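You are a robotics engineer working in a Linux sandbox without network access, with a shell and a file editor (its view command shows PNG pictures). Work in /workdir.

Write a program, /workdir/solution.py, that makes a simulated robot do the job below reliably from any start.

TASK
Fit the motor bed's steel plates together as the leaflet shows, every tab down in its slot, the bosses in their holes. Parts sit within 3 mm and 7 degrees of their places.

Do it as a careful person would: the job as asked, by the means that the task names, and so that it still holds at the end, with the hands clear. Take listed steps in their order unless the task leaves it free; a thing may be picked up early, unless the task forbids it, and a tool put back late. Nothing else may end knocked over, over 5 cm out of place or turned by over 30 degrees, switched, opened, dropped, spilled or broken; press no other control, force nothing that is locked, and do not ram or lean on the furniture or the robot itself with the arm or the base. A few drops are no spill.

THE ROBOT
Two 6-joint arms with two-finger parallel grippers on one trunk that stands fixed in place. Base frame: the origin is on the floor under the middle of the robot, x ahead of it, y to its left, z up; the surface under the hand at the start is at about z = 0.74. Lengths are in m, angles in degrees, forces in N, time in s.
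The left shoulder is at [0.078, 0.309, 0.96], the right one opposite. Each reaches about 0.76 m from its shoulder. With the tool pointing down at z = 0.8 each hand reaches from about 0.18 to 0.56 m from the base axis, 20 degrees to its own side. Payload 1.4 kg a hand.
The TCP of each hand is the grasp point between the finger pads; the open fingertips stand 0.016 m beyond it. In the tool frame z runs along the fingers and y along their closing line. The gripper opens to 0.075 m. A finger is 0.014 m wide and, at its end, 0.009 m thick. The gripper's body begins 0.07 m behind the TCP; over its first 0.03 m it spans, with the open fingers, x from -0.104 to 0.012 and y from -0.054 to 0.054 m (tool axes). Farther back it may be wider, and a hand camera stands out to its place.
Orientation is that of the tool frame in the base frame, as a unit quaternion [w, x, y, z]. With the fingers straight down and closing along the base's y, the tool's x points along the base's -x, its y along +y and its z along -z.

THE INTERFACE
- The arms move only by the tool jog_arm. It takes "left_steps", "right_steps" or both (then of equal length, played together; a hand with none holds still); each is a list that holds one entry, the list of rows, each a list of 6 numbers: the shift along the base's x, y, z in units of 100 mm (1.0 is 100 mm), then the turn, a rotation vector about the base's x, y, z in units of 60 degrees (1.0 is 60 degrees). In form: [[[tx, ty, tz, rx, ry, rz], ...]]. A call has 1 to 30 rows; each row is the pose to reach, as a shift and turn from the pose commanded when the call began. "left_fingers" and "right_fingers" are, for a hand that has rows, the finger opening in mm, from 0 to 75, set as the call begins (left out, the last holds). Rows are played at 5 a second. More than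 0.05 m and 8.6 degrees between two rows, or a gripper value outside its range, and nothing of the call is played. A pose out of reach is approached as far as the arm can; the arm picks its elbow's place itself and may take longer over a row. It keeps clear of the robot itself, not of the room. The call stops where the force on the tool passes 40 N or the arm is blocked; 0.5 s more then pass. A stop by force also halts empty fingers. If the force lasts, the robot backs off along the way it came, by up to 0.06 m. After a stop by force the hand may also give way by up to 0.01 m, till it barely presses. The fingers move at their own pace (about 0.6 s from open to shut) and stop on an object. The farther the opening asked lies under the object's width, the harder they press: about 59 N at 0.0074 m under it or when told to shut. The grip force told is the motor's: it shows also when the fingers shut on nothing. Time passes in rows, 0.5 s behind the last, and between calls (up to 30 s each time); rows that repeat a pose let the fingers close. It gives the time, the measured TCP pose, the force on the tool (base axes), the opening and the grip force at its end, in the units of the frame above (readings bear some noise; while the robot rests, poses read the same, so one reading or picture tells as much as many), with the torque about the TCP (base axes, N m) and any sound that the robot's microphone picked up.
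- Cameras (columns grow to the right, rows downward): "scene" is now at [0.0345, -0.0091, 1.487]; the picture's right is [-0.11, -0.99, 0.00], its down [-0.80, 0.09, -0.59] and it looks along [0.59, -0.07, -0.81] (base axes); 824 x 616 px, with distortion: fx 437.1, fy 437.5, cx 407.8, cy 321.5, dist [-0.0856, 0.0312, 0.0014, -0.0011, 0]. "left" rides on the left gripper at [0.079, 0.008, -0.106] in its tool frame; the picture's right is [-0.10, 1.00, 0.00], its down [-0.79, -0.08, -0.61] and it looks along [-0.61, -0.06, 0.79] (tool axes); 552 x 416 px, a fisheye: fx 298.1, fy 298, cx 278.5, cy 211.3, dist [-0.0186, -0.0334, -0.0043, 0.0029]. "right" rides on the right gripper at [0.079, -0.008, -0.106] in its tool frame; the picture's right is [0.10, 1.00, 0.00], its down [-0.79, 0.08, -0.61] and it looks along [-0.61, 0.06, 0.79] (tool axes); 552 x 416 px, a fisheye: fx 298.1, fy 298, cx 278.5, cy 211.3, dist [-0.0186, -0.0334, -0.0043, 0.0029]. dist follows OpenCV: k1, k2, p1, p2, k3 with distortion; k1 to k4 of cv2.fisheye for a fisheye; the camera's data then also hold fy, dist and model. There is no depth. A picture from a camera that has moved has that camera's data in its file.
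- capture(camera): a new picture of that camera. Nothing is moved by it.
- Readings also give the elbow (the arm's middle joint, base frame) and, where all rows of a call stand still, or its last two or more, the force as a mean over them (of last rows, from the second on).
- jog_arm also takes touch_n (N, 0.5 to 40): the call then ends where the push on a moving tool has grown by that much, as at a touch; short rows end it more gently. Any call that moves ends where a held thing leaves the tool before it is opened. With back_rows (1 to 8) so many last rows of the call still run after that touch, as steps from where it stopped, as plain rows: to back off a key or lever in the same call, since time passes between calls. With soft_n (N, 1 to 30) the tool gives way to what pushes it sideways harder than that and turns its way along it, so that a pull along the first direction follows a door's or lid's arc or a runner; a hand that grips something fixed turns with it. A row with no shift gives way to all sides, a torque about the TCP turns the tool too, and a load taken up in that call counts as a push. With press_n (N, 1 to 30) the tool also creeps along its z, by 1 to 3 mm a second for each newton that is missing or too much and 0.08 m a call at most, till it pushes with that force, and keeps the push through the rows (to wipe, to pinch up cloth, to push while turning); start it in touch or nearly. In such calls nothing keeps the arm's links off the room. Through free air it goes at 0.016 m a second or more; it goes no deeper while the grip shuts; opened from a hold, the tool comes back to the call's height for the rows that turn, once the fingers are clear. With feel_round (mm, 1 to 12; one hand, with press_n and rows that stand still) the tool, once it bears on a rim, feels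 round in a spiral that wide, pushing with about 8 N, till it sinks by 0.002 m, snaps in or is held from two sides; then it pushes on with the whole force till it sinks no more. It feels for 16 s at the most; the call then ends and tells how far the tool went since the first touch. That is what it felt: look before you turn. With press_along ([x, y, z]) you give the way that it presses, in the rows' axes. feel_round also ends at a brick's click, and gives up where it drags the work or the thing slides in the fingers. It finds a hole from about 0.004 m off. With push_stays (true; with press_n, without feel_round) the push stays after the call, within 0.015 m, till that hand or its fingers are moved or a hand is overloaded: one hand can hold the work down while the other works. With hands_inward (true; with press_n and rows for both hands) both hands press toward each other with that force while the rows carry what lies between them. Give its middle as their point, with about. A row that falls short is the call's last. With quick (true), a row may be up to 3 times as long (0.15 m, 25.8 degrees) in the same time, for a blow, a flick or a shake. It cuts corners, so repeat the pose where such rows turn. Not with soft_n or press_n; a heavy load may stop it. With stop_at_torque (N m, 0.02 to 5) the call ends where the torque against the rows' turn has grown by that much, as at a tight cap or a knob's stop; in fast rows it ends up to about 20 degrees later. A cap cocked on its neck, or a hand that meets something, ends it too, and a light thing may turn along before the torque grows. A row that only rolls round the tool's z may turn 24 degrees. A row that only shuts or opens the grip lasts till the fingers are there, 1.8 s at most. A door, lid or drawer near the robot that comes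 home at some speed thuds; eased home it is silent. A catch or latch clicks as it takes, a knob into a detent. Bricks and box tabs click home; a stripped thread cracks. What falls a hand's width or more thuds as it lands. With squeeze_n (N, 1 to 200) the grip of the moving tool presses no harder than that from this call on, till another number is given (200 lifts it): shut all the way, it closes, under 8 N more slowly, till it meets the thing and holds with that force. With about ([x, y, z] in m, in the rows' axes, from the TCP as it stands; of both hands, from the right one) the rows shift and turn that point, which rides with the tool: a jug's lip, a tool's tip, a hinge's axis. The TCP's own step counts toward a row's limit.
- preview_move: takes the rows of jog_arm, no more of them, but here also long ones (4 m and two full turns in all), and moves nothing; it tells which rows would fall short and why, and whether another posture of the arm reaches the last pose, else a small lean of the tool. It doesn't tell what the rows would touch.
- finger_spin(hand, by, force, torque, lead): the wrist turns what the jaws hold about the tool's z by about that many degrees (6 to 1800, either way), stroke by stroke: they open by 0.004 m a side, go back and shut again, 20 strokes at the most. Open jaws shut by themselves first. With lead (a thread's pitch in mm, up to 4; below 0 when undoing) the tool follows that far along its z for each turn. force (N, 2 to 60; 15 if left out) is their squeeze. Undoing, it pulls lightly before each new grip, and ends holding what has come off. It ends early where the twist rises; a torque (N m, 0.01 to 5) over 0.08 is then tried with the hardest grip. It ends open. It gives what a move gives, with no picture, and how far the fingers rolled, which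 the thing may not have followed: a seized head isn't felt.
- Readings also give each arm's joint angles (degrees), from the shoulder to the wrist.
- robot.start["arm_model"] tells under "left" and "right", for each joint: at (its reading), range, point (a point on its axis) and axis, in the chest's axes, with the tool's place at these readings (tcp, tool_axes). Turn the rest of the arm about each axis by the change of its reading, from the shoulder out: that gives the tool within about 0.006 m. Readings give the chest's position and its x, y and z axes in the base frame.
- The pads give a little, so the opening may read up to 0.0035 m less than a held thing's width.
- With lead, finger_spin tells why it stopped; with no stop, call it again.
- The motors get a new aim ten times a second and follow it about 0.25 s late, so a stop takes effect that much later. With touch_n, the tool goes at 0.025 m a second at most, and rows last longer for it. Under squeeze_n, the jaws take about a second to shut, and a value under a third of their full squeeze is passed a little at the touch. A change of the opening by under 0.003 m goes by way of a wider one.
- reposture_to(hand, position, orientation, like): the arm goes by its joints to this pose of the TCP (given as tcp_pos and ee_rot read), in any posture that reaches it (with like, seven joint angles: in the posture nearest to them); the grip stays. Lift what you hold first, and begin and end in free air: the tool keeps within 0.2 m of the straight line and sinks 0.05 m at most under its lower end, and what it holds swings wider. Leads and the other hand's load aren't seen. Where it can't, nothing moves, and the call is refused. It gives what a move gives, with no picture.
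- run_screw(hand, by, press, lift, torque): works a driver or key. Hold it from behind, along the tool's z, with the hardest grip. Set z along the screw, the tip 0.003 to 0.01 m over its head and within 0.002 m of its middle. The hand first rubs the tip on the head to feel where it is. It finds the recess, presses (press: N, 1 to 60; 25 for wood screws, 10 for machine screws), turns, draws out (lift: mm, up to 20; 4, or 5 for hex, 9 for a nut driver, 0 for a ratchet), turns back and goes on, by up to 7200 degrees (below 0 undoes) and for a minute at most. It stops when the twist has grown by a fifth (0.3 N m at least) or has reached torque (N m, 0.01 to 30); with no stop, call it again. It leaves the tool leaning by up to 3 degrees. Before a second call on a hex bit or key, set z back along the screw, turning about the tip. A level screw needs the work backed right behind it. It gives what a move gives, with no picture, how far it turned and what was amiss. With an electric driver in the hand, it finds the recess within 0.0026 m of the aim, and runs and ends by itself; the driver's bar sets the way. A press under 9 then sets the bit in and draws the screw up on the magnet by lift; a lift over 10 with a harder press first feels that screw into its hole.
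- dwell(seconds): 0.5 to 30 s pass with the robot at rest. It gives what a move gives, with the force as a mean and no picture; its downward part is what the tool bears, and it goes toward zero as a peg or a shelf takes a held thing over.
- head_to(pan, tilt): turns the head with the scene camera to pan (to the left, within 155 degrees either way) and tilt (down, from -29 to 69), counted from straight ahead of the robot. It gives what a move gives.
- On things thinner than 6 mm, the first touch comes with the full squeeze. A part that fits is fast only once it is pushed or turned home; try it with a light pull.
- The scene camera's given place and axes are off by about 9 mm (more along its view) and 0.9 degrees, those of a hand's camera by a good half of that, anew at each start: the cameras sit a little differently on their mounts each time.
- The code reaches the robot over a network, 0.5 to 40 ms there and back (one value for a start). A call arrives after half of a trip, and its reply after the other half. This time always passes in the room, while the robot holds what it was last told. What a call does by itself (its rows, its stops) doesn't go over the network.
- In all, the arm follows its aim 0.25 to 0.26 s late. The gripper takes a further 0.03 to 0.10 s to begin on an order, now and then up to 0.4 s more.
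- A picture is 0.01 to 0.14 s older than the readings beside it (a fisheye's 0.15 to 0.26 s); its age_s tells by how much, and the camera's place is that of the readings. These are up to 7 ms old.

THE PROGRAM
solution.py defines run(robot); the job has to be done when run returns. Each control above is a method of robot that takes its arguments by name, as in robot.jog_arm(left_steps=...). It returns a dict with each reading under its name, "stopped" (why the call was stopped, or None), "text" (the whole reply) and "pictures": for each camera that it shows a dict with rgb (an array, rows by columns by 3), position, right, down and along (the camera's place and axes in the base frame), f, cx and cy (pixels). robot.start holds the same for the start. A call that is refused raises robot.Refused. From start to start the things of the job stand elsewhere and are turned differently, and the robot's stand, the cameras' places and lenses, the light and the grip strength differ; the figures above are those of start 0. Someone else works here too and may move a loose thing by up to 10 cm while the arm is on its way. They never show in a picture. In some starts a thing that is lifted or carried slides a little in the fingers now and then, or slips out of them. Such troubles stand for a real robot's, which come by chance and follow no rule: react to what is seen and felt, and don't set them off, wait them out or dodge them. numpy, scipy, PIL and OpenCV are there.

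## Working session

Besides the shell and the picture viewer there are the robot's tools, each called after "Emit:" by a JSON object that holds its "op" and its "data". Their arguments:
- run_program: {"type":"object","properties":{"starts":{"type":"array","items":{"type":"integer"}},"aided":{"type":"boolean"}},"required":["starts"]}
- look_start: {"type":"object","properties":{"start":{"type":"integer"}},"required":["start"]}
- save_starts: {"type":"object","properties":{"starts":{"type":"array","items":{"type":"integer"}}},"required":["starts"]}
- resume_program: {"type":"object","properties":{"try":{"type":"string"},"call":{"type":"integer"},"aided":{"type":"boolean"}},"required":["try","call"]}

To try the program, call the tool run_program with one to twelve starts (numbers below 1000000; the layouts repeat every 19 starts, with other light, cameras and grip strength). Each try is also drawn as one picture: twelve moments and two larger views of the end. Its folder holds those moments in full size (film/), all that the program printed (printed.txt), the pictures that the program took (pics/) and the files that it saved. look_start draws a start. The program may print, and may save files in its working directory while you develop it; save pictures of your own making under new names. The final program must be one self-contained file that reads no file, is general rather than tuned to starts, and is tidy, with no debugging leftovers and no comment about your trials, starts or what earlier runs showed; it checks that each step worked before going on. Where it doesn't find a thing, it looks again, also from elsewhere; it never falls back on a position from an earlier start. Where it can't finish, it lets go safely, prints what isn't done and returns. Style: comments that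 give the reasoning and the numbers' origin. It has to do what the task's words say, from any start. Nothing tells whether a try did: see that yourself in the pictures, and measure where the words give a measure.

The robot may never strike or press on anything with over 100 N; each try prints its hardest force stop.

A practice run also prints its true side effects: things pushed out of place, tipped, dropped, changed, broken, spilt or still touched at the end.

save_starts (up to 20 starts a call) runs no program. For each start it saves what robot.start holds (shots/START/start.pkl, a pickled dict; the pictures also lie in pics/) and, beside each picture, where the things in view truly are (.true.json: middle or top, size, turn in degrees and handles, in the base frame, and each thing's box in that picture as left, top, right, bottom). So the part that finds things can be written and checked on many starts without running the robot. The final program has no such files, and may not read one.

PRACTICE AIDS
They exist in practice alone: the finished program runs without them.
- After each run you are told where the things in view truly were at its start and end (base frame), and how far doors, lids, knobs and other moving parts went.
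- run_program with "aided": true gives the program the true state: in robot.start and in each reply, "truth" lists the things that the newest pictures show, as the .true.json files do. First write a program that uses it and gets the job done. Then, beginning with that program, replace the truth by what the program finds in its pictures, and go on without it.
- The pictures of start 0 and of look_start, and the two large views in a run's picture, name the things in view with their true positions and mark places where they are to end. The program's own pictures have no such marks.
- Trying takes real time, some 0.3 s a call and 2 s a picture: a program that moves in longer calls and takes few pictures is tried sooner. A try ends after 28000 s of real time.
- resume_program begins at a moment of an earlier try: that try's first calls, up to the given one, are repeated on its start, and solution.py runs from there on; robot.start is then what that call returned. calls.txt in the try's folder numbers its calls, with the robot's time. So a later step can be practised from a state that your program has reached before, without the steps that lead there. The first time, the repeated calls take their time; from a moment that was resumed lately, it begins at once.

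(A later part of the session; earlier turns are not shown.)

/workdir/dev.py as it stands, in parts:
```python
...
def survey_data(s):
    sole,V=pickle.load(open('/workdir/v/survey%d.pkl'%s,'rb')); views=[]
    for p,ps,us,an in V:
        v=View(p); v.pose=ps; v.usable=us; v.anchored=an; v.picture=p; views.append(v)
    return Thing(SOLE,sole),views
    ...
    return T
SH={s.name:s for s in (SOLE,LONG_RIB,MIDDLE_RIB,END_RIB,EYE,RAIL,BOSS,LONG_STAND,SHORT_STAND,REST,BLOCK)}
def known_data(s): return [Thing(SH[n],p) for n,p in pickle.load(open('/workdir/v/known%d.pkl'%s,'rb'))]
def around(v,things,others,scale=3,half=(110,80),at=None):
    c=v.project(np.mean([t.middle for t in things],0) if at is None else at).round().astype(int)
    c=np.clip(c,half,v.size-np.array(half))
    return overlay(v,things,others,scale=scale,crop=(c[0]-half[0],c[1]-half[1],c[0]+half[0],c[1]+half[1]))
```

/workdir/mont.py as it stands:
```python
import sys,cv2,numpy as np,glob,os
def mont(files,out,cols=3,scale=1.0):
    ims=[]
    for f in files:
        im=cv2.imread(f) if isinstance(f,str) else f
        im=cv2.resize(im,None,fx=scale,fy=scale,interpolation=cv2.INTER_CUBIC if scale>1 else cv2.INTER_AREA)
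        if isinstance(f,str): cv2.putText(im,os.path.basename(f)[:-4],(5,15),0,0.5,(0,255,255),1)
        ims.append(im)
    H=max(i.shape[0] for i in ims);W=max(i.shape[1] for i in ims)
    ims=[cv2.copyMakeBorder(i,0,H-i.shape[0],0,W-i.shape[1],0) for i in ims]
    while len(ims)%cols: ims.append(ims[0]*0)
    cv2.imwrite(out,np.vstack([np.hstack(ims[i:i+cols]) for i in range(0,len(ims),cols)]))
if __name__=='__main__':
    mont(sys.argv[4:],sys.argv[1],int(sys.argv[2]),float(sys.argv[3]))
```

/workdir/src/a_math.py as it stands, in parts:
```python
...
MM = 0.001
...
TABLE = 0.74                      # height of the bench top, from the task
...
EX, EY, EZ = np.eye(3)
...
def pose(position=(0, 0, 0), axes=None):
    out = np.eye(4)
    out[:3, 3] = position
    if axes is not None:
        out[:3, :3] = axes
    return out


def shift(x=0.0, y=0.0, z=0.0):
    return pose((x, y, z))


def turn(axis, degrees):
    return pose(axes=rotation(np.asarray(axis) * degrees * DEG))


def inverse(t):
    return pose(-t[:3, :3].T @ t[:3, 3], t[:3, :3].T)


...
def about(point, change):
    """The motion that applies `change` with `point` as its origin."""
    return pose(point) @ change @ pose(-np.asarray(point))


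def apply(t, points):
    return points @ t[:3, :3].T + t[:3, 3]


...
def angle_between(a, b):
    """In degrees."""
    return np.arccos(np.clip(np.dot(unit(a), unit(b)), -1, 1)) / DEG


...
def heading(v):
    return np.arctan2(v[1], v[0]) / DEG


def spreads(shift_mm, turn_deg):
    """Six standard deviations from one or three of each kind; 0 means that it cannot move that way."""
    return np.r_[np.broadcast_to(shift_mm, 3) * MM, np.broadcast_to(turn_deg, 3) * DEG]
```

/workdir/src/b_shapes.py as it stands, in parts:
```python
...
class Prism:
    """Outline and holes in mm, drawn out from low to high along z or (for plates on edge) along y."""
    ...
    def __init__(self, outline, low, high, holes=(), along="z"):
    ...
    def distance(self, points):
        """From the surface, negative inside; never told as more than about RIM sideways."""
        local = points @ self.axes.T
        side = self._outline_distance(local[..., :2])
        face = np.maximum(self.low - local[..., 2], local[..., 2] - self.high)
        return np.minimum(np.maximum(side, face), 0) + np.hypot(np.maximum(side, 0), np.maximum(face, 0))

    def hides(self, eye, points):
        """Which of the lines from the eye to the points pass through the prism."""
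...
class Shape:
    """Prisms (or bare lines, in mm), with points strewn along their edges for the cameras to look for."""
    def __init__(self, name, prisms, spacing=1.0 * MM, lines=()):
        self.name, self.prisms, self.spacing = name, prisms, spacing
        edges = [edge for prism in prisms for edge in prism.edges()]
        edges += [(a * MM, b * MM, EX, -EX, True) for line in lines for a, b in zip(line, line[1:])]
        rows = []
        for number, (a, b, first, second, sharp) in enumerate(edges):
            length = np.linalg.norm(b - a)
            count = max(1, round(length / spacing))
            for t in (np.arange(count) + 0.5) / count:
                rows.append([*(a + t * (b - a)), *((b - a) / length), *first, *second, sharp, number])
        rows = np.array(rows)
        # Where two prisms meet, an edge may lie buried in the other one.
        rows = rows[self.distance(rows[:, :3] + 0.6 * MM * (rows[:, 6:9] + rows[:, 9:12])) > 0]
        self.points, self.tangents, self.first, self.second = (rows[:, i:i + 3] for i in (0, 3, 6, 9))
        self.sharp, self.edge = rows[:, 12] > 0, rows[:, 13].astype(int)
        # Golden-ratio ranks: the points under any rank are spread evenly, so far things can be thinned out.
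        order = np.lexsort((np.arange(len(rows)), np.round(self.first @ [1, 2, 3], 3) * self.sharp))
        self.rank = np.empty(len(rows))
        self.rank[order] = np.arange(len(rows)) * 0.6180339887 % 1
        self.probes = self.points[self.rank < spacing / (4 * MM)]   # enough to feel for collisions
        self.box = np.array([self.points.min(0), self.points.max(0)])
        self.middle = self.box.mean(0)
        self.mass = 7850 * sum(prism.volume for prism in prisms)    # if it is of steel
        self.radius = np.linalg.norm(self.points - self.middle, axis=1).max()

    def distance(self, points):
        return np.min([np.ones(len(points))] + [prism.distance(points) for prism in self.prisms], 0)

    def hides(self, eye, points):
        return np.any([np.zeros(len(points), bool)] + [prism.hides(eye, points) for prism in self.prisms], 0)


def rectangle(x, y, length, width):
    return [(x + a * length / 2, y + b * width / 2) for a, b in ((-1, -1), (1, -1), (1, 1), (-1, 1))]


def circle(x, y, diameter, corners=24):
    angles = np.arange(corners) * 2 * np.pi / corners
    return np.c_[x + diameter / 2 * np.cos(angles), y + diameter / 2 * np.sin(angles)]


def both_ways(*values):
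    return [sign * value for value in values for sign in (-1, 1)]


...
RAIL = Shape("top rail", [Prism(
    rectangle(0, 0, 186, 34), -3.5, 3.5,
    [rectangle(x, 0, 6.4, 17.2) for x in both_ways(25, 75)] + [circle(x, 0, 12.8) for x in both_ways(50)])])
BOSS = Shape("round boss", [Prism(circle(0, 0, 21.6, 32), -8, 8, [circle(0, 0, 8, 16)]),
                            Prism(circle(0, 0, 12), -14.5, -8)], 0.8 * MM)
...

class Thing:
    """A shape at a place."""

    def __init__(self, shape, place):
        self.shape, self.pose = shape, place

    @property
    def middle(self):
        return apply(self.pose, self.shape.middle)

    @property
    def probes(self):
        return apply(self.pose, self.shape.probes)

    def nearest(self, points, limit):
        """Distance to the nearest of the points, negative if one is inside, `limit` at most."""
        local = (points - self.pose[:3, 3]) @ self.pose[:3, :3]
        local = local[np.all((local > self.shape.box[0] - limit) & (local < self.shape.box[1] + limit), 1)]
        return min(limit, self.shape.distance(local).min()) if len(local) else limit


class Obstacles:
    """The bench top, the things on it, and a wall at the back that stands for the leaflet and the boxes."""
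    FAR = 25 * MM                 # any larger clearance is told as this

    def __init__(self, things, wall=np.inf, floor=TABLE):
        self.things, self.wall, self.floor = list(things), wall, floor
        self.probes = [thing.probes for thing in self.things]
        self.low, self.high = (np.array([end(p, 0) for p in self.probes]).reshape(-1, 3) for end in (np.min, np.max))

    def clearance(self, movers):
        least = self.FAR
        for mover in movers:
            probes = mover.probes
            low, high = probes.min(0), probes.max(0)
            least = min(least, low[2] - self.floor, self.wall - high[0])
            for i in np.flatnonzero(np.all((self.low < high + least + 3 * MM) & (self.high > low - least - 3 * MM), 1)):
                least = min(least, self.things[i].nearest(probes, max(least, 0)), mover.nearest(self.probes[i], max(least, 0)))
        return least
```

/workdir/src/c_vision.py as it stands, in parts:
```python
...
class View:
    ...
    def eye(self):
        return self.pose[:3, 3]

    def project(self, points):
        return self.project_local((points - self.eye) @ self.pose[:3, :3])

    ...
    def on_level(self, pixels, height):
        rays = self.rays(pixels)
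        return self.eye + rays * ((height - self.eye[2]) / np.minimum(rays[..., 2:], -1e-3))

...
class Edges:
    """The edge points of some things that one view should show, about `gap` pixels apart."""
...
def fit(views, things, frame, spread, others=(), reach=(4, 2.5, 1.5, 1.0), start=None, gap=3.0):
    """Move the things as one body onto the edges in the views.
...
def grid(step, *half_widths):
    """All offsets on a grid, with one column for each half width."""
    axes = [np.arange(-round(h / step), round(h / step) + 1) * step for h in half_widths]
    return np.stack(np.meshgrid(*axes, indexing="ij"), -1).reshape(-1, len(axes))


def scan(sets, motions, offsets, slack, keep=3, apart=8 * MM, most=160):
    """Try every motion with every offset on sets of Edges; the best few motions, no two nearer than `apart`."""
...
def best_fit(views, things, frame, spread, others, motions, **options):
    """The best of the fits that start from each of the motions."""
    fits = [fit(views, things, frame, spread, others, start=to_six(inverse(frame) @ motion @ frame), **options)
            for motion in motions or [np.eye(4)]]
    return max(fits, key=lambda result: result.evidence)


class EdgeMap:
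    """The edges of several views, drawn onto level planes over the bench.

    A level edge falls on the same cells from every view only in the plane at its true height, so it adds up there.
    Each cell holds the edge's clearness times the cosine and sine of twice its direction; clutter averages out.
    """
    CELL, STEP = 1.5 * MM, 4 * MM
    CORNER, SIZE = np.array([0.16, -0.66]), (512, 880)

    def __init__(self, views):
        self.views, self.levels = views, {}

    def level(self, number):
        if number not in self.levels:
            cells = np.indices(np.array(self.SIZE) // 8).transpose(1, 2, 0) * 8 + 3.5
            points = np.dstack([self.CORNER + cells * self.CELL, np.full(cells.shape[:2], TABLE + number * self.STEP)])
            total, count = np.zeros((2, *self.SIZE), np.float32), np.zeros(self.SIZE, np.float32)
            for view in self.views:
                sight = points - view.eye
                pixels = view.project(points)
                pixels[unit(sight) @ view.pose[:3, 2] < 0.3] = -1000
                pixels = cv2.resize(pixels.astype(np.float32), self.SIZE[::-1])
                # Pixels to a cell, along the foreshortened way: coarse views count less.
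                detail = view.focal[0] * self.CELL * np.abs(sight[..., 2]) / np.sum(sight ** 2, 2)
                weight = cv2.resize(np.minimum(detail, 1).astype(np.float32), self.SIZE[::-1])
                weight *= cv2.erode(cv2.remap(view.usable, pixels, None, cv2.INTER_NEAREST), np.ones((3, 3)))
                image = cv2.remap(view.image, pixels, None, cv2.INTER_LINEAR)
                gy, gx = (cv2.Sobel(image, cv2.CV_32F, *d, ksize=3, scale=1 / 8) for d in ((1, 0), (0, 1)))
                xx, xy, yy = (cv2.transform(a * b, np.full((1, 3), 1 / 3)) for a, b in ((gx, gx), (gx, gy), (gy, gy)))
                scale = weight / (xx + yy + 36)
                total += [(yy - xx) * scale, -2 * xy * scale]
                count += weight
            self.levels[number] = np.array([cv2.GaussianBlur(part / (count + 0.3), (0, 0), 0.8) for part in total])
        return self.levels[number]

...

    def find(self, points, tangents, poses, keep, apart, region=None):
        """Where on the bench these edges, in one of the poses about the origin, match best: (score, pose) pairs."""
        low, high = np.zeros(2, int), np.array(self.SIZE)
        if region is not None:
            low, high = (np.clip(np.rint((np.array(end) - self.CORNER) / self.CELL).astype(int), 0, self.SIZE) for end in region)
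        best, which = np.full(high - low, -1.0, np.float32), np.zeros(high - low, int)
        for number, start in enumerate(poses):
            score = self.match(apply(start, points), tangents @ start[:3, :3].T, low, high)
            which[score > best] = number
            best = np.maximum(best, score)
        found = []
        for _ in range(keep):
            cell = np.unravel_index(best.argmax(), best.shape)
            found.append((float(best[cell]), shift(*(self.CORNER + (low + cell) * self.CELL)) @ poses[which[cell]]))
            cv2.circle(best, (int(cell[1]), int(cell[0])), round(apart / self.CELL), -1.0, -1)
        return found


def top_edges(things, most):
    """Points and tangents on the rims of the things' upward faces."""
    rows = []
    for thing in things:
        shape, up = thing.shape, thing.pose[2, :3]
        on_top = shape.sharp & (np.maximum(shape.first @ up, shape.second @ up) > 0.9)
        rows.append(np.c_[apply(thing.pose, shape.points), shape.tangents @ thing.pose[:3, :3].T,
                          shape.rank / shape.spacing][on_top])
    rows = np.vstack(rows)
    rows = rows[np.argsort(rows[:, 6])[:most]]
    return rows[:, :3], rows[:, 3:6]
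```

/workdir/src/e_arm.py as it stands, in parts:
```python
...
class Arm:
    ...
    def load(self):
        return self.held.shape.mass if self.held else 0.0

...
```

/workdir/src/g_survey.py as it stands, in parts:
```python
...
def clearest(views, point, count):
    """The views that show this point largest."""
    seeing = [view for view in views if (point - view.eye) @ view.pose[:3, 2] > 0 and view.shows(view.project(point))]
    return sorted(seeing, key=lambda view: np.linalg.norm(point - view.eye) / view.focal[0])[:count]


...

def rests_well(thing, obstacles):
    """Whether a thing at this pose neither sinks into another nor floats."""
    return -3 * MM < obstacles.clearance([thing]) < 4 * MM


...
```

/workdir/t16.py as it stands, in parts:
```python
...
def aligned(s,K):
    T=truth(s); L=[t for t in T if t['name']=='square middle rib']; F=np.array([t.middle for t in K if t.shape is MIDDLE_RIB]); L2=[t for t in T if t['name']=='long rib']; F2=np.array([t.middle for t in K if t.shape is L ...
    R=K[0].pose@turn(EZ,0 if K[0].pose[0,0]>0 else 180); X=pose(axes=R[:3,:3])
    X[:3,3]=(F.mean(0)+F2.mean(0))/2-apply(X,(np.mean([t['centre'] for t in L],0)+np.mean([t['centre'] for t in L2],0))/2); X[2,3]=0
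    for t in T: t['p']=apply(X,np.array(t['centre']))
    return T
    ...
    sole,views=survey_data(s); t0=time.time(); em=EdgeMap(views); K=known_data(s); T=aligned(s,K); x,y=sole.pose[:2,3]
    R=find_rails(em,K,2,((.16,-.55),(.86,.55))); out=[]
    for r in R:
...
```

```bash
cd /workdir && python3 - <<'EOF'
s=open('src/g_survey.py').read()
s=s[:s.index("def rests_well")]+'''def lifted(height, tilt=np.eye(4), yaws=(0,)):
    return [shift(z=TABLE + height * MM) @ turn(EZ, yaw) @ tilt for yaw in yaws]


# How loose parts may lie, likeliest first: on the bench, on the sole plate or a stand (8 mm), on the rest
# or the block, or askew on one of these. Each entry is searched for as a whole.
RAIL_YAWS, BOSS_YAWS, ON_SIDE = range(0, 180, 4), range(0, 360, 15), turn(EY, 90)
LIES = {RAIL: [lifted(11.5, yaws=RAIL_YAWS), lifted(3.5, yaws=RAIL_YAWS), lifted(16, yaws=RAIL_YAWS)]
        + [lifted(12, turn(EX, roll), RAIL_YAWS) for roll in both_ways(28)]
        + [lifted(16, turn(EY, pitch), RAIL_YAWS) for pitch in both_ways(8)],
        BOSS: [lifted(14.5), lifted(22.5), lifted(27), lifted(10.8, ON_SIDE, BOSS_YAWS), lifted(18.8, ON_SIDE, BOSS_YAWS),
               lifted(8, turn(EY, 180)), lifted(16, turn(EY, 180))]}
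PLAY = {RAIL: spreads(5, (10, 4, 3)), BOSS: spreads(4, (6, 6, 0))}


def settle(views, thing, others):
    """Fit a roughly placed part in all six ways; how well it then matches (0 if it sinks into another or floats)."""
    views = clearest(views, thing.middle, 5)
    result = fit(views, [thing], thing.pose, PLAY[thing.shape], others, reach=(6, 4, 2.5, 1.5, 1), gap=4 if thing.shape is RAIL else 2)
    thing.pose = result.motion @ thing.pose
    if result.count < 40 or not -3 * MM < Obstacles(others).clearance([thing]) < 3 * MM:
        return 0.0
    return result.support


def find_loose(edge_map, shape, count, known, region):
    """Up to `count` parts of this shape that are not among the known things, best first, each with its match."""
    found = []
    for poses in LIES[shape]:
        tilt = pose(axes=poses[0][:3, :3])
        points, tangents = top_edges([Thing(shape, tilt)], 70)
        for _, place in edge_map.find(points @ tilt[:3, :3], tangents @ tilt[:3, :3], poses, 10, 15 * MM, region):
            sure = [thing for match, thing in found if match > SURE]
            thing = Thing(shape, place)
            if len(sure) < count and Obstacles(known + sure).clearance([thing]) > -4 * MM:
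                found.append((settle(edge_map.views, thing, known + sure), thing))
        if sum(match > SURE for match, _ in found) >= count:
            break
    kept = []
    for match, thing in sorted(found, key=lambda entry: -entry[0]):
        if match > 0 and Obstacles([t for _, t in kept]).clearance([thing]) > -2 * MM:
            kept.append((match, thing))
    return kept
SURE=0.68
'''
open('src/g_survey.py','w').write(s)
s=open('src/c_vision.py').read()
s=s[:s.index("def top_edges")]+'''def top_edges(things, most):
    """Points and tangents on the edges that show from above and run more or less level."""
    rows = []
    for thing in things:
        shape, up = thing.shape, thing.pose[2, :3]
        first, second = shape.first @ up > 0.05, shape.second @ up > 0.05
        shown = np.where(shape.sharp, first | second, first != second) & (np.abs(shape.tangents @ up) < 0.75)
        shown &= ~shape.hides(shape.middle + up, shape.points + 0.3 * MM * (shape.first + shape.second + up))
        rows.append(np.c_[apply(thing.pose, shape.points), shape.tangents @ thing.pose[:3, :3].T,
                          shape.rank / shape.spacing][shown])
    rows = np.vstack(rows)
    rows = rows[np.argsort(rows[:, 6])[:most]]
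    return rows[:, :3], rows[:, 3:6]
'''
open('src/c_vision.py','w').write(s)
s=open('t16.py').read()
s=s[:s.index("    R=find_rails")]+'''    out=[]
    for shape,n in ((RAIL,2),(BOSS,4)):
        F=find_loose(em,shape,n,K,((.16,-.6),(min(x+.36,.86),.6))); K=K+[t for m,t in F[:n]]
        for i,(m,r) in enumerate(F[:n+2]):
            t=min([t for t in T if t['name']==shape.name],key=lambda t:np.linalg.norm(t['p']-r.middle)); d=np.linalg.norm(r.middle-t['p'])*1000
            out.append('%s%.2f:%.0fmm,%.0f/%d'%('(' if i==n else '',m,d,angle_between(r.pose[:3,2],EZ),t['tilt']))
        out.append('%.0fs |'%(time.time()-t0))
    print(s,*out)
    pickle.dump([(t.shape.name,t.pose) for t in K],open('v/all%d.pkl'%s,'wb'))
'''
open('t16.py','w').write(s)
EOF
(python3 t16.py 0 1 2 3 4 5 6 7 8 9 > v/o1.txt 2>&1 &  python3 t16.py 10 11 12 13 14 15 16 17 18 > v/o2.txt 2>&1; wait); cat v/o1.txt v/o2.txt
```

```text
0 0.83:1mm,0/0 0.81:1mm,0/0 10s | 0.77:0mm,1/0 0.76:0mm,2/0 0.75:0mm,2/0 0.66:1mm,2/0 (0.63:1mm,90/90 0.63:1mm,3/0 24s |
1 0.79:1mm,0/0 0.79:1mm,0/0 16s | 0.80:1mm,1/0 0.80:1mm,1/0 0.79:1mm,1/0 0.71:1mm,2/0 (0.68:1mm,3/0 0.65:3mm,2/0 20s |
2 0.78:1mm,17/17 0.73:1mm,0/0 (0.47:100mm,0/0 17s | 0.68:1mm,4/0 0.64:1mm,6/0 0.63:1mm,1/0 0.62:1mm,1/0 (0.59:1mm,8/0 0.56:54mm,6/0 31s |
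3 0.86:1mm,0/0 0.84:1mm,0/0 12s | 0.80:1mm,1/0 0.79:1mm,1/0 0.70:1mm,2/0 0.70:1mm,91/90 (0.36:191mm,2/0 0.21:203mm,6/0 18s |
4 0.81:0mm,1/1 0.76:1mm,0/0 4s | 0.74:1mm,2/0 0.71:1mm,3/0 0.69:1mm,3/0 0.68:1mm,3/0 (0.67:1mm,2/0 0.60:224mm,8/0 8s |
5 0.82:0mm,1/0 0.79:0mm,1/0 (0.54:100mm,0/0 10s | 0.72:1mm,3/0 0.68:1mm,0/0 0.65:1mm,3/0 0.65:1mm,5/0 (0.54:75mm,7/0 0.53:124mm,10/0 22s |
6 0.84:0mm,0/0 0.82:0mm,0/0 (0.38:100mm,1/0 8s | 0.80:1mm,1/0 0.70:1mm,4/0 0.70:1mm,3/0 0.69:1mm,4/0 (0.50:134mm,8/0 0.48:76mm,8/0 10s |
7 0.80:1mm,1/0 0.75:1mm,6/6 5s | 0.76:0mm,2/0 0.75:0mm,1/0 0.68:0mm,2/0 0.66:0mm,2/0 (0.58:7mm,178/0 0.55:158mm,6/0 15s |
8 0.88:1mm,0/0 0.81:1mm,0/0 7s | 0.79:1mm,1/0 0.78:1mm,1/0 0.69:1mm,2/0 0.68:1mm,2/0 (0.65:1mm,2/0 0.54:276mm,9/0 9s |
9 0.78:1mm,2/2 0.74:1mm,0/0 4s | 0.79:1mm,1/0 0.78:1mm,1/0 0.78:1mm,1/0 0.76:1mm,1/0 (0.58:411mm,6/0 0.55:382mm,6/0 7s |
10 0.81:1mm,0/0 0.78:1mm,0/0 (0.47:100mm,0/0 0.47:72mm,0/15 9s | 0.82:0mm,2/0 0.82:1mm,2/0 0.79:0mm,1/0 0.67:1mm,3/0 (0.67:1mm,3/0 0.54:7mm,177/0 21s |
11 0.81:0mm,0/0 0.81:0mm,0/0 (0.43:100mm,1/0 15s | 0.83:0mm,1/0 0.83:0mm,1/0 0.68:1mm,3/0 0.67:1mm,7/0 (0.64:8mm,175/0 0.59:92mm,9/0 27s |
12 0.90:0mm,0/0 0.84:0mm,0/0 (0.53:100mm,0/0 9s | 0.81:0mm,0/0 0.80:0mm,0/0 0.70:1mm,3/0 0.69:1mm,2/0 (0.57:269mm,7/0 0.37:250mm,11/0 11s |
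13 0.81:1mm,0/0 0.78:1mm,1/0 (0.42:101mm,0/0 12s | 0.83:1mm,1/0 0.80:1mm,1/0 0.75:1mm,2/0 0.74:1mm,2/0 (0.65:1mm,3/0 0.40:615mm,6/0 15s |
14 0.81:1mm,0/0 0.80:1mm,1/0 (0.45:100mm,1/0 8s | 0.78:1mm,4/0 0.72:1mm,6/0 0.72:1mm,2/0 0.68:1mm,2/0 (0.60:7mm,176/0 0.60:1mm,2/0 20s |
15 0.82:1mm,0/0 0.76:1mm,22/22 (0.62:101mm,1/0 5s | 0.83:1mm,0/0 0.83:1mm,0/0 0.82:1mm,1/0 0.70:2mm,4/0 (0.65:1mm,2/0 0.63:2mm,2/0 9s |
16 0.81:1mm,0/0 0.80:1mm,1/0 4s | 0.79:1mm,1/0 0.78:1mm,2/0 0.78:1mm,2/0 0.77:1mm,1/0 (0.60:1mm,8/0 7s |
17 0.80:1mm,18/18 0.79:1mm,1/0 (0.38:100mm,1/0 15s | 0.75:1mm,2/0 0.75:1mm,3/0 0.72:1mm,3/0 0.69:1mm,3/0 (0.65:1mm,3/0 0.59:206mm,9/0 18s |
18 0.77:1mm,0/0 0.77:1mm,0/0 (0.62:178mm,20/0 12s | 0.69:1mm,3/0 0.68:1mm,3/0 0.68:0mm,2/0 0.68:0mm,2/0 (0.52:226mm,8/0 0.52:238mm,7/0 14s |
```

```bash
cd /workdir && python3 - <<'EOF'
s=open('src/b_shapes.py').read()
s=s.replace('''        self.box = np.array([self.points.min(0), self.points.max(0)])
''','''        core = (self.points - 2.4 * MM * (self.first + self.second))[self.sharp & (self.rank < spacing / (4 * MM))]
        self.core = core[self.distance(core) < -1.8 * MM]           # well inside it
        self.box = np.array([self.points.min(0), self.points.max(0)])
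''')
s=s.replace('''

class Obstacles:''','''
    def overlaps(self, others):
        """Whether it lies some millimetres deep in one of the others."""
        return any(a.nearest(apply(b.pose, b.shape.core), MM) < -0.5 * MM for other in others for a, b in ((self, other), (other, self))
                   if np.linalg.norm(a.middle - b.middle) < a.shape.radius + b.shape.radius)


class Obstacles:''')
open('src/b_shapes.py','w').write(s)
s=open('src/g_survey.py').read()
s=s.replace("if result.count < 40 or not -3 * MM < Obstacles(others).clearance([thing]) < 3 * MM:","if result.count < 40 or thing.overlaps(others) or abs(Obstacles(others).clearance([thing])) > 3 * MM:")
s=s.replace("Obstacles(known + sure).clearance([thing]) > -4 * MM:","not thing.overlaps(sure) and Obstacles(known).clearance([thing]) > -4.5 * MM:")
s=s.replace("Obstacles([t for _, t in kept]).clearance([thing]) > -2 * MM:","not thing.overlaps([t for _, t in kept]):")
open('src/g_survey.py','w').write(s)
EOF
(python3 t16.py 0 1 2 3 4 5 6 7 8 9 > v/o1.txt 2>&1 &  python3 t16.py 10 11 12 13 14 15 16 17 18 > v/o2.txt 2>&1; wait); cat v/o1.txt v/o2.txt
cat > t17.py <<'EOF'
exec(open('dev.py').read())
ims=[]
for s in (0,2,3,7,10,18):
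    sole,views=survey_data(s); K=[Thing(SH[n],p) for n,p in pickle.load(open('v/all%d.pkl'%s,'rb'))]
    for t in [t for t in K if t.shape is BOSS][2:4]:
        for v in clearest(views,t.middle,2): ims.append(around(v,[t],K,scale=5,half=(24,24)))
mont(ims,'v/a.png',6,1)
EOF
python3 t17.py
```

```text
0 0.83:1mm,0/0 0.81:1mm,0/0 9s | 0.77:0mm,1/0 0.66:1mm,2/0 0.63:1mm,90/90 0.63:1mm,3/0 (0.54:220mm,5/0 0.50:217mm,176/0 23s |
1 0.79:1mm,0/0 0.79:1mm,0/0 11s | 0.80:1mm,1/0 0.71:1mm,2/0 0.68:1mm,3/0 0.65:3mm,2/0 (0.60:91mm,7/0 0.58:124mm,8/0 22s |
2 0.78:1mm,17/17 0.73:1mm,0/0 12s | 0.68:1mm,4/0 0.64:1mm,6/0 0.63:1mm,1/0 0.59:1mm,8/0 (0.56:54mm,6/0 0.45:50mm,89/0 24s |
3 0.86:1mm,0/0 0.74:1mm,37/36 (0.43:313mm,6/0 0.33:403mm,13/0 20s | 0.79:1mm,1/0 0.70:1mm,2/0 0.70:1mm,91/90 0.65:1mm,16/0 (0.57:133mm,173/0 0.54:106mm,177/0 31s |
4 0.81:0mm,1/1 0.76:1mm,0/0 4s | 0.74:1mm,2/0 0.68:1mm,3/0 0.67:1mm,2/0 0.60:224mm,8/0 (0.58:183mm,10/0 0.54:2mm,4/0 15s |
5 0.80:0mm,7/7 0.79:0mm,1/0 8s | 0.72:1mm,3/0 0.68:1mm,0/0 0.65:1mm,3/0 0.65:1mm,5/0 (0.54:75mm,7/0 0.53:124mm,10/0 19s |
6 0.82:0mm,0/0 0.79:1mm,12/12 (0.65:263mm,25/12 0.41:198mm,6/0 26s | 0.80:1mm,1/0 0.70:1mm,4/0 0.70:1mm,3/0 0.69:1mm,4/0 (0.50:134mm,8/0 0.48:76mm,8/0 27s |
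7 0.80:1mm,1/0 0.75:1mm,6/6 4s | 0.75:0mm,1/0 0.68:0mm,2/0 0.55:158mm,6/0 0.51:256mm,7/0 (0.50:3mm,171/90 0.49:372mm,11/90 15s |
8 0.82:1mm,1/0 0.81:1mm,0/0 9s | 0.78:1mm,1/0 0.69:1mm,2/0 0.68:1mm,2/0 0.65:1mm,2/0 (0.56:204mm,8/0 0.54:276mm,9/0 18s |
9 0.78:1mm,2/2 0.74:1mm,0/0 3s | 0.79:1mm,1/0 0.78:1mm,1/0 0.58:411mm,6/0 0.55:382mm,6/0 (0.48:3mm,177/90 0.39:386mm,100/0 12s |
10 0.78:1mm,0/0 0.78:1mm,16/15 11s | 0.79:0mm,1/0 0.67:1mm,3/0 0.67:1mm,3/0 0.51:67mm,170/0 (0.49:129mm,90/0 0.45:112mm,85/0 25s |
11 0.81:0mm,0/0 0.73:1mm,26/25 21s | 0.83:0mm,1/0 0.68:1mm,17/0 0.68:1mm,3/0 0.67:1mm,7/0 (0.59:92mm,9/0 0.51:81mm,8/0 31s |
12 0.85:1mm,0/0 0.84:0mm,0/0 10s | 0.80:0mm,0/0 0.70:1mm,3/0 0.70:0mm,90/90 0.69:1mm,2/0 (0.59:179mm,8/0 0.58:270mm,6/0 17s |
13 0.81:1mm,0/0 0.78:1mm,1/0 7s | 0.80:1mm,1/0 0.74:1mm,2/0 0.69:1mm,2/0 0.65:1mm,3/0 (0.54:162mm,8/0 0.49:78mm,172/0 19s |
14 0.81:1mm,0/0 0.76:0mm,3/3 9s | 0.72:1mm,6/0 0.72:1mm,2/0 0.68:1mm,2/0 0.60:1mm,2/0 (0.51:185mm,9/0 0.43:150mm,8/0 20s |
15 0.82:1mm,0/0 0.76:1mm,22/22 3s | 0.82:1mm,1/0 0.70:2mm,4/0 0.65:3mm,168/0 0.63:2mm,2/0 (0.54:107mm,7/0 0.52:109mm,6/0 14s |
16 0.81:1mm,0/0 0.80:1mm,1/0 4s | 0.79:1mm,1/0 0.78:1mm,2/0 0.77:1mm,1/0 0.60:1mm,8/0 (0.54:62mm,12/0 0.53:90mm,171/0 15s |
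17 0.80:1mm,18/18 0.79:1mm,1/0 10s | 0.75:1mm,2/0 0.69:1mm,3/0 0.65:1mm,3/0 0.59:206mm,9/0 (0.59:4mm,10/0 0.56:234mm,7/0 20s |
18 0.77:1mm,0/0 0.70:1mm,6/6 (0.62:178mm,20/0 10s | 0.69:1mm,3/0 0.68:1mm,3/0 0.68:0mm,2/0 0.53:238mm,6/0 (0.52:226mm,6/0 0.42:230mm,168/0 21s |
```

View /workdir/v/a.png

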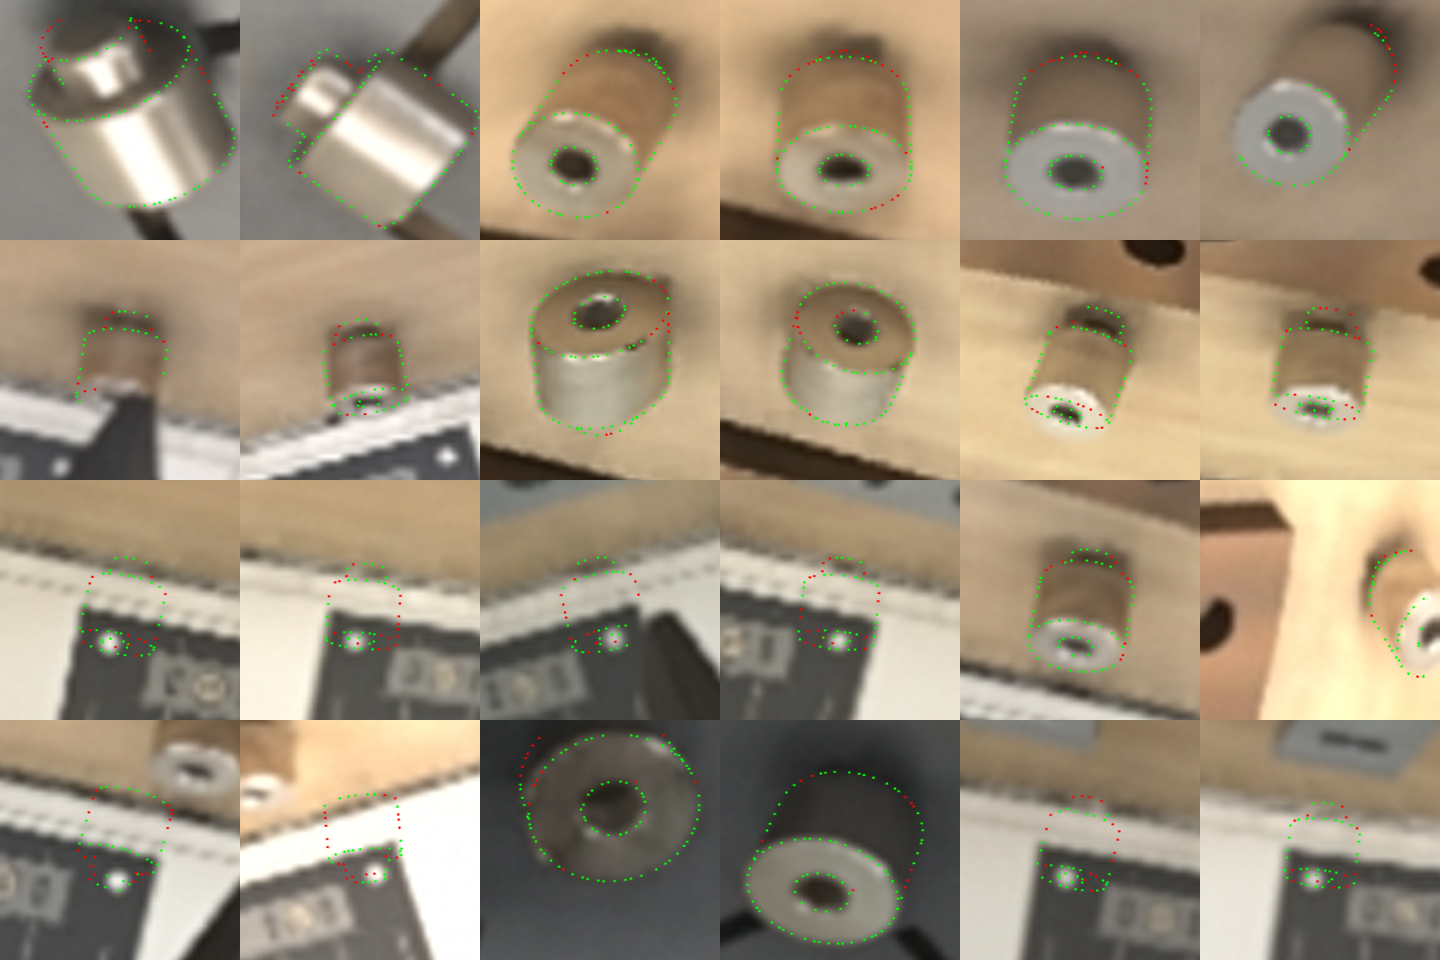

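```bash
cd /workdir && cat > t18.py <<'EOF'
exec(open('dev.py').read())
ims=[]
for s in (0,3,7,9,16,18):
    sole,views=survey_data(s); v=views[0]
    g=v.rgb.astype(float); 
    ims.append(v.rgb[:330,150:620,::-1].copy())
mont(ims,'v/a.png',3,1)
EOF
python3 t18.py
```

```text
(no output)
```

View /workdir/v/a.png

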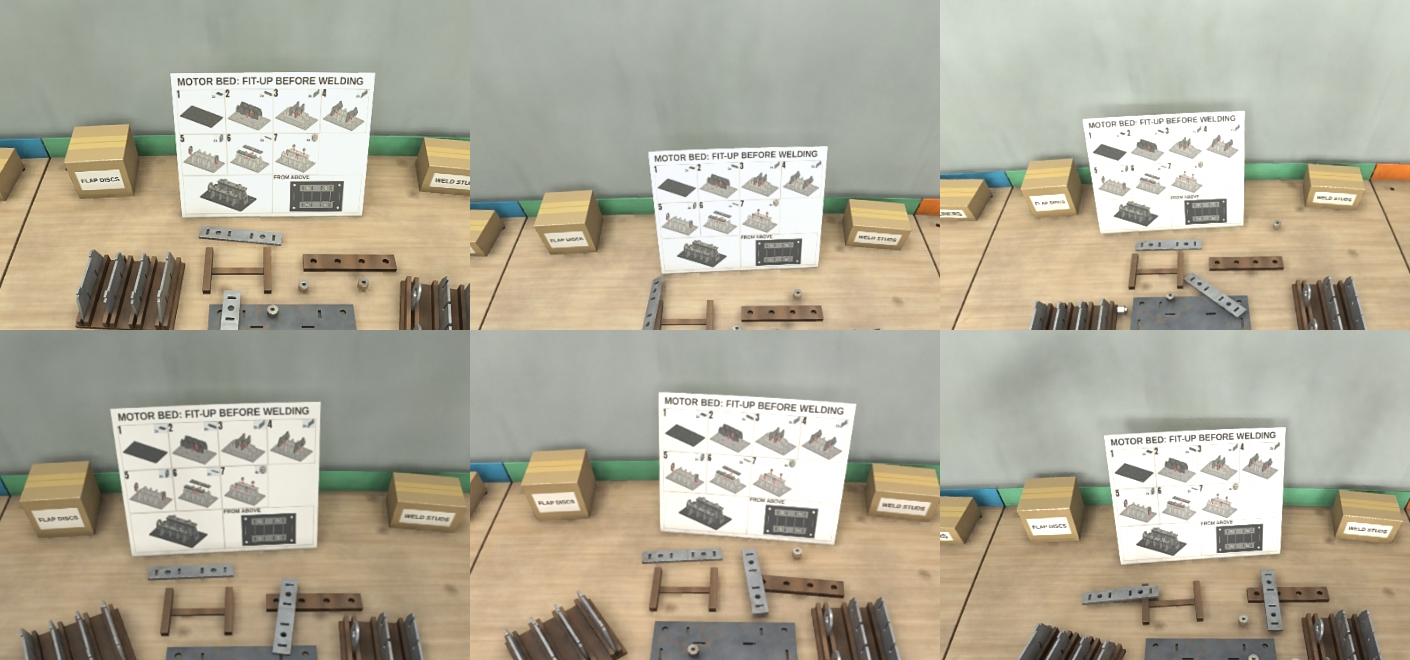

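```bash
cd /workdir && cat > t18.py <<'EOF'
exec(open('dev.py').read())
C={0:[(182,216),(362,215),(170,73),(375,72)],3:[(662-470,273),(819-470,267),(648-470,152),(827-470,146)],7:[(1101-940,233),(1244-940,224),(1083-940,119),(1245-940,110)],9:[(131,556-330),(317,547-330),(110,409-330),(320,402-330)],16:[(659-470,533-330),(835-470,544-330),(659-470,392-330),(856-470,404-330)],18:[(1120-940,564-330),(1280-940,554-330),(1104-940,435-330),(1286-940,427-330)]}
B={0:[(68,198),(124,196),(418,197)],3:[(536-470,254),(587-470,252),(843-470,249),(898-470,253)]}
for s,c in C.items():
    sole,views=survey_data(s); v=views[0]; c=np.array(c,float)+[150,0]; X=inverse(sole.pose@turn(EZ,0 if sole.pose[0,0]>0 else 180))
    b=v.on_level(c[:2],TABLE); w=np.linalg.norm(b[0]-b[1])
    hs=np.arange(.8,1.2,.001); h=hs[np.argmin([abs(np.linalg.norm(np.diff(v.on_level(c[2:],z),axis=0))-w) for z in hs])]
    print(s,apply(X,b)[:,:2].ravel()*1000,'w %.0f'%(w*1000),apply(X,v.on_level(c[2:],h)).ravel()*1000, apply(X,v.on_level(np.array(B[s])+[150,0],TABLE))[:,:2].ravel()*1000 if s in B else '')
EOF
python3 t18.py
```

```text
0 [ 336.98  224.55  340.8  -199.92] w 424 [ 484.5   226.77  255.    491.23 -197.55  255.  ] [ 404.25  514.02  407.87  374.44  405.44 -348.5 ]
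3 [ 326.55  156.79  344.51 -267.97] w 425 [ 477.3   165.64  251.    501.44 -258.56  251.  ] [ 404.34  525.3   407.88  377.65  412.04 -347.58  397.98 -505.27]
7 [ 322.72  261.43  349.16 -160.89] w 423 [ 471.54  269.69  254.    499.4  -152.5   254.  ] 
9 [ 335.49  252.14  358.02 -173.73] w 426 [ 492.1   259.92  251.    512.34 -165.73  251.  ] 
16 [ 353.1   165.02  322.67 -261.67] w 428 [ 520.59  149.61  250.    480.2  -275.83  250.  ] 
18 [ 320.59  230.37  360.02 -193.33] w 426 [ 471.3   243.12  256.    512.01 -180.49  256.  ] 
```

```bash
cd /workdir && python3 - <<'EOF'
s=open('src/b_shapes.py').read()
s=s.replace('''

class Thing:''','''LEAFLET = Shape("leaflet", [Prism(rectangle(147, 0, 294, 424), -2, 0)], 3 * MM)


class Thing:''',1)
open('src/b_shapes.py','w').write(s)
s=open('src/c_vision.py').read()
s=s.replace("np.zeros((2, *self.SIZE), np.float32)","np.zeros((3, *self.SIZE), np.float32)").replace("total += [(yy - xx) * scale, -2 * xy * scale]","total += [(yy - xx) * scale, -2 * xy * scale, (xx + yy) * scale]")
s=s.replace('''    Each cell holds the edge's clearness times the cosine and sine of twice its direction; clutter averages out.''','''    Each cell holds the edge's clearness times the cosine and sine of twice its direction, and the clearness itself.''')
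s=s.replace('''    def __init__(self, views):
        self.views, self.levels = views, {}
''','''    def __init__(self, views, explained=()):
        """The edges of the `explained` things are left out."""
        self.views, self.levels, self.masks = views, {}, [view.usable.copy() for view in views]
        for view, mask in zip(views, self.masks) if explained else ():
            drawn = np.zeros_like(mask)
            pixels = np.rint(view.project(Edges(view, explained, gap=1.5).points)).astype(int)
            drawn[pixels[:, 1], pixels[:, 0]] = 1
            for thing in explained:
                if thing.shape is LEAFLET:    # its drawings look like parts
                    ahead = thing.probes[(thing.probes - view.eye) @ view.pose[:3, 2] > 0.05]
                    if len(ahead):
                        cv2.fillConvexPoly(drawn, cv2.convexHull(np.rint(view.project(ahead)).astype(np.int32)), 1)
            mask[cv2.dilate(drawn, np.ones((5, 5))) > 0] = 0
''')
s=s.replace("            for view in self.views:\n                sight","            for view, mask in zip(self.views, self.masks):\n                sight").replace("cv2.erode(cv2.remap(view.usable,","cv2.erode(cv2.remap(mask,")
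old=s[s.index("        low, high = np.zeros(2, int), np.array(self.SIZE)"):s.index("def top_edges")]
new='''        low, high = self._cells(region)
        best, which = np.full(high - low, -1.0, np.float32), np.zeros(high - low, int)
        for number, start in enumerate(poses):
            score = self.match(apply(start, points), tangents @ start[:3, :3].T, low, high)
            which[score > best] = number
            best = np.maximum(best, score)
        return [(score, shift(*spot) @ poses[which[cell]]) for score, spot, cell in self._peaks(best, low, keep, apart)]

    def spots(self, keep, region):
        """Where edges of many directions crowd together, as on any small thing however it lies."""
        low, high = self._cells(region)
        levels = [[cv2.GaussianBlur(plane, (0, 0), 5) for plane in self.level(number)] for number in (3, 5)]
        score = np.max([total - np.hypot(cosine, sine) for cosine, sine, total in levels], 0)
        return [spot for _, spot, _ in self._peaks(score[tuple(map(slice, low, high))], low, keep, 22 * MM)]

    def _cells(self, region):
        return (np.clip(np.rint((np.array(end) - self.CORNER) / self.CELL).astype(int), 0, self.SIZE) for end in region)

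    def _peaks(self, score, low, keep, apart):
        score = score.copy()
        for _ in range(keep):
            cell = np.unravel_index(score.argmax(), score.shape)
            yield float(score[cell]), self.CORNER + (low + cell) * self.CELL, cell
            cv2.circle(score, (int(cell[1]), int(cell[0])), round(apart / self.CELL), -1.0, -1)


'''
s=s.replace(old,new).replace("def find(self, points, tangents, poses, keep, apart, region=None):","def find(self, points, tangents, poses, keep, apart, region):")
open('src/c_vision.py','w').write(s)
s=open('src/g_survey.py').read()
s=s.replace('''def lifted(''','''def find_leaflet(view, sole):
    """It stands somewhere behind the work and leans back by 30 degrees."""
    foot = pose(sole.pose[:3, 3] + [0.37, 0, -8 * MM])
    leaflet = Thing(LEAFLET, foot @ turn(EY, -60))
    turns = [about(foot[:3, 3], turn(EZ, yaw)) for yaw in range(-16, 17, 2)]
    starts = scan([Edges(view, [leaflet])], turns, grid(4 * MM, 0.12, 0.2, 0), 2.0)
    leaflet.pose = best_fit([view], [leaflet], foot, spreads((100, 100, 2), (0, 2, 10)), (), starts).motion @ leaflet.pose
    return leaflet


def lifted(''')
open('src/g_survey.py','w').write(s)
EOF
sed -i 's/REST,BLOCK)}/REST,BLOCK,LEAFLET)}/' dev.py
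cat > t19.py <<'EOF'
__name__='x'; exec(open('t16.py').read())
for s in map(int,sys.argv[1:]):
    sole,views=survey_data(s); t0=time.time(); K=[Thing(SH[n],p) for n,p in pickle.load(open('v/all%d.pkl'%s,'rb'))][:15]; T=aligned(s,K); x,y=sole.pose[:2,3]
    L=find_leaflet(views[0],sole); K.append(L)
    em=EdgeMap(views,K); S=np.array(em.spots(25,((.16,-.6),(L.pose[0,3]+.02,.6))))
    print(s,(L.pose[:2,3]-[x,y])*1000,round(heading(L.pose[:3,0]),1),[(int(np.linalg.norm(S-t['p'][:2],axis=1).argmin()),int(np.linalg.norm(S-t['p'][:2],axis=1).min()*1000)) for t in T if t['name']=='round boss'],'%.0fs'%(time.time()-t0))
    pickle.dump([(t.shape.name,t.pose) for t in K],open('v/all%db.pkl'%s,'wb'))
    if s in(7,9): cv2.imwrite('v/a%d.png'%s,np.clip(em.level(3)[2]*500,0,255)[::-1,::-1])
EOF
(python3 t19.py 0 1 2 3 4 5 6 7 8 9 > v/o1.txt 2>&1 &  python3 t19.py 10 11 12 13 14 15 16 17 18 > v/o2.txt 2>&1; wait); cat v/o1.txt v/o2.txt
```

```text
[ WARN:0@33.331] global loadsave.cpp:1063 imwrite_ Unsupported depth image for selected encoder is fallbacked to CV_8U.
0 [337.58  13.99] 0.8 [(3, 10), (2, 3), (0, 0), (1, 1)] 4s
1 [336.97 -20.51] 1.4 [(2, 1), (1, 2), (0, 2), (3, 0)] 3s
2 [352.92   4.46] 3.7 [(0, 1), (8, 1), (3, 6), (1, 2)] 3s
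3 [338.63 -49.48] 3.5 [(3, 1), (1, 3), (2, 7), (0, 1)] 4s
4 [346.11 -76.8 ] 0.3 [(2, 4), (0, 1), (3, 3), (1, 2)] 3s
5 [323.96 -65.63] -8.0 [(1, 1), (3, 4), (0, 3), (2, 2)] 4s
6 [346.63 -89.78] 0.8 [(0, 2), (1, 4), (3, 0), (2, 0)] 3s
7 [333.97  57.51] 3.7 [(1, 9), (5, 0), (0, 3), (2, 8)] 4s
8 [326.97  39.54] 4.7 [(1, 0), (0, 1), (2, 1), (4, 2)] 3s
9 [345.87  45.38] 3.9 [(2, 4), (1, 0), (4, 10), (5, 10)] 3s
10 [321.54 -20.4 ] 3.4 [(4, 10), (1, 3), (2, 2), (3, 2)] 5s
11 [ 336.58 -107.49] 0.8 [(3, 1), (2, 1), (0, 4), (1, 2)] 4s
12 [342.86  15.56] -3.1 [(5, 1), (2, 0), (3, 11), (0, 7)] 3s
13 [326.16  -6.65] -1.2 [(2, 3), (0, 2), (1, 2), (3, 11)] 3s
14 [288.7   44.08] -4.4 [(2, 1), (3, 2), (1, 2), (0, 2)] 3s
15 [357.43  17.44] 2.2 [(2, 2), (1, 1), (3, 2), (0, 3)] 4s
16 [340.74 -52.68] -6.3 [(3, 2), (1, 2), (0, 1), (2, 6)] 3s
17 [324.11  74.16] 1.3 [(3, 5), (1, 8), (2, 0), (0, 2)] 4s
18 [339.95  18.79] 5.7 [(0, 1), (2, 5), (1, 0), (3, 3)] 3s
```

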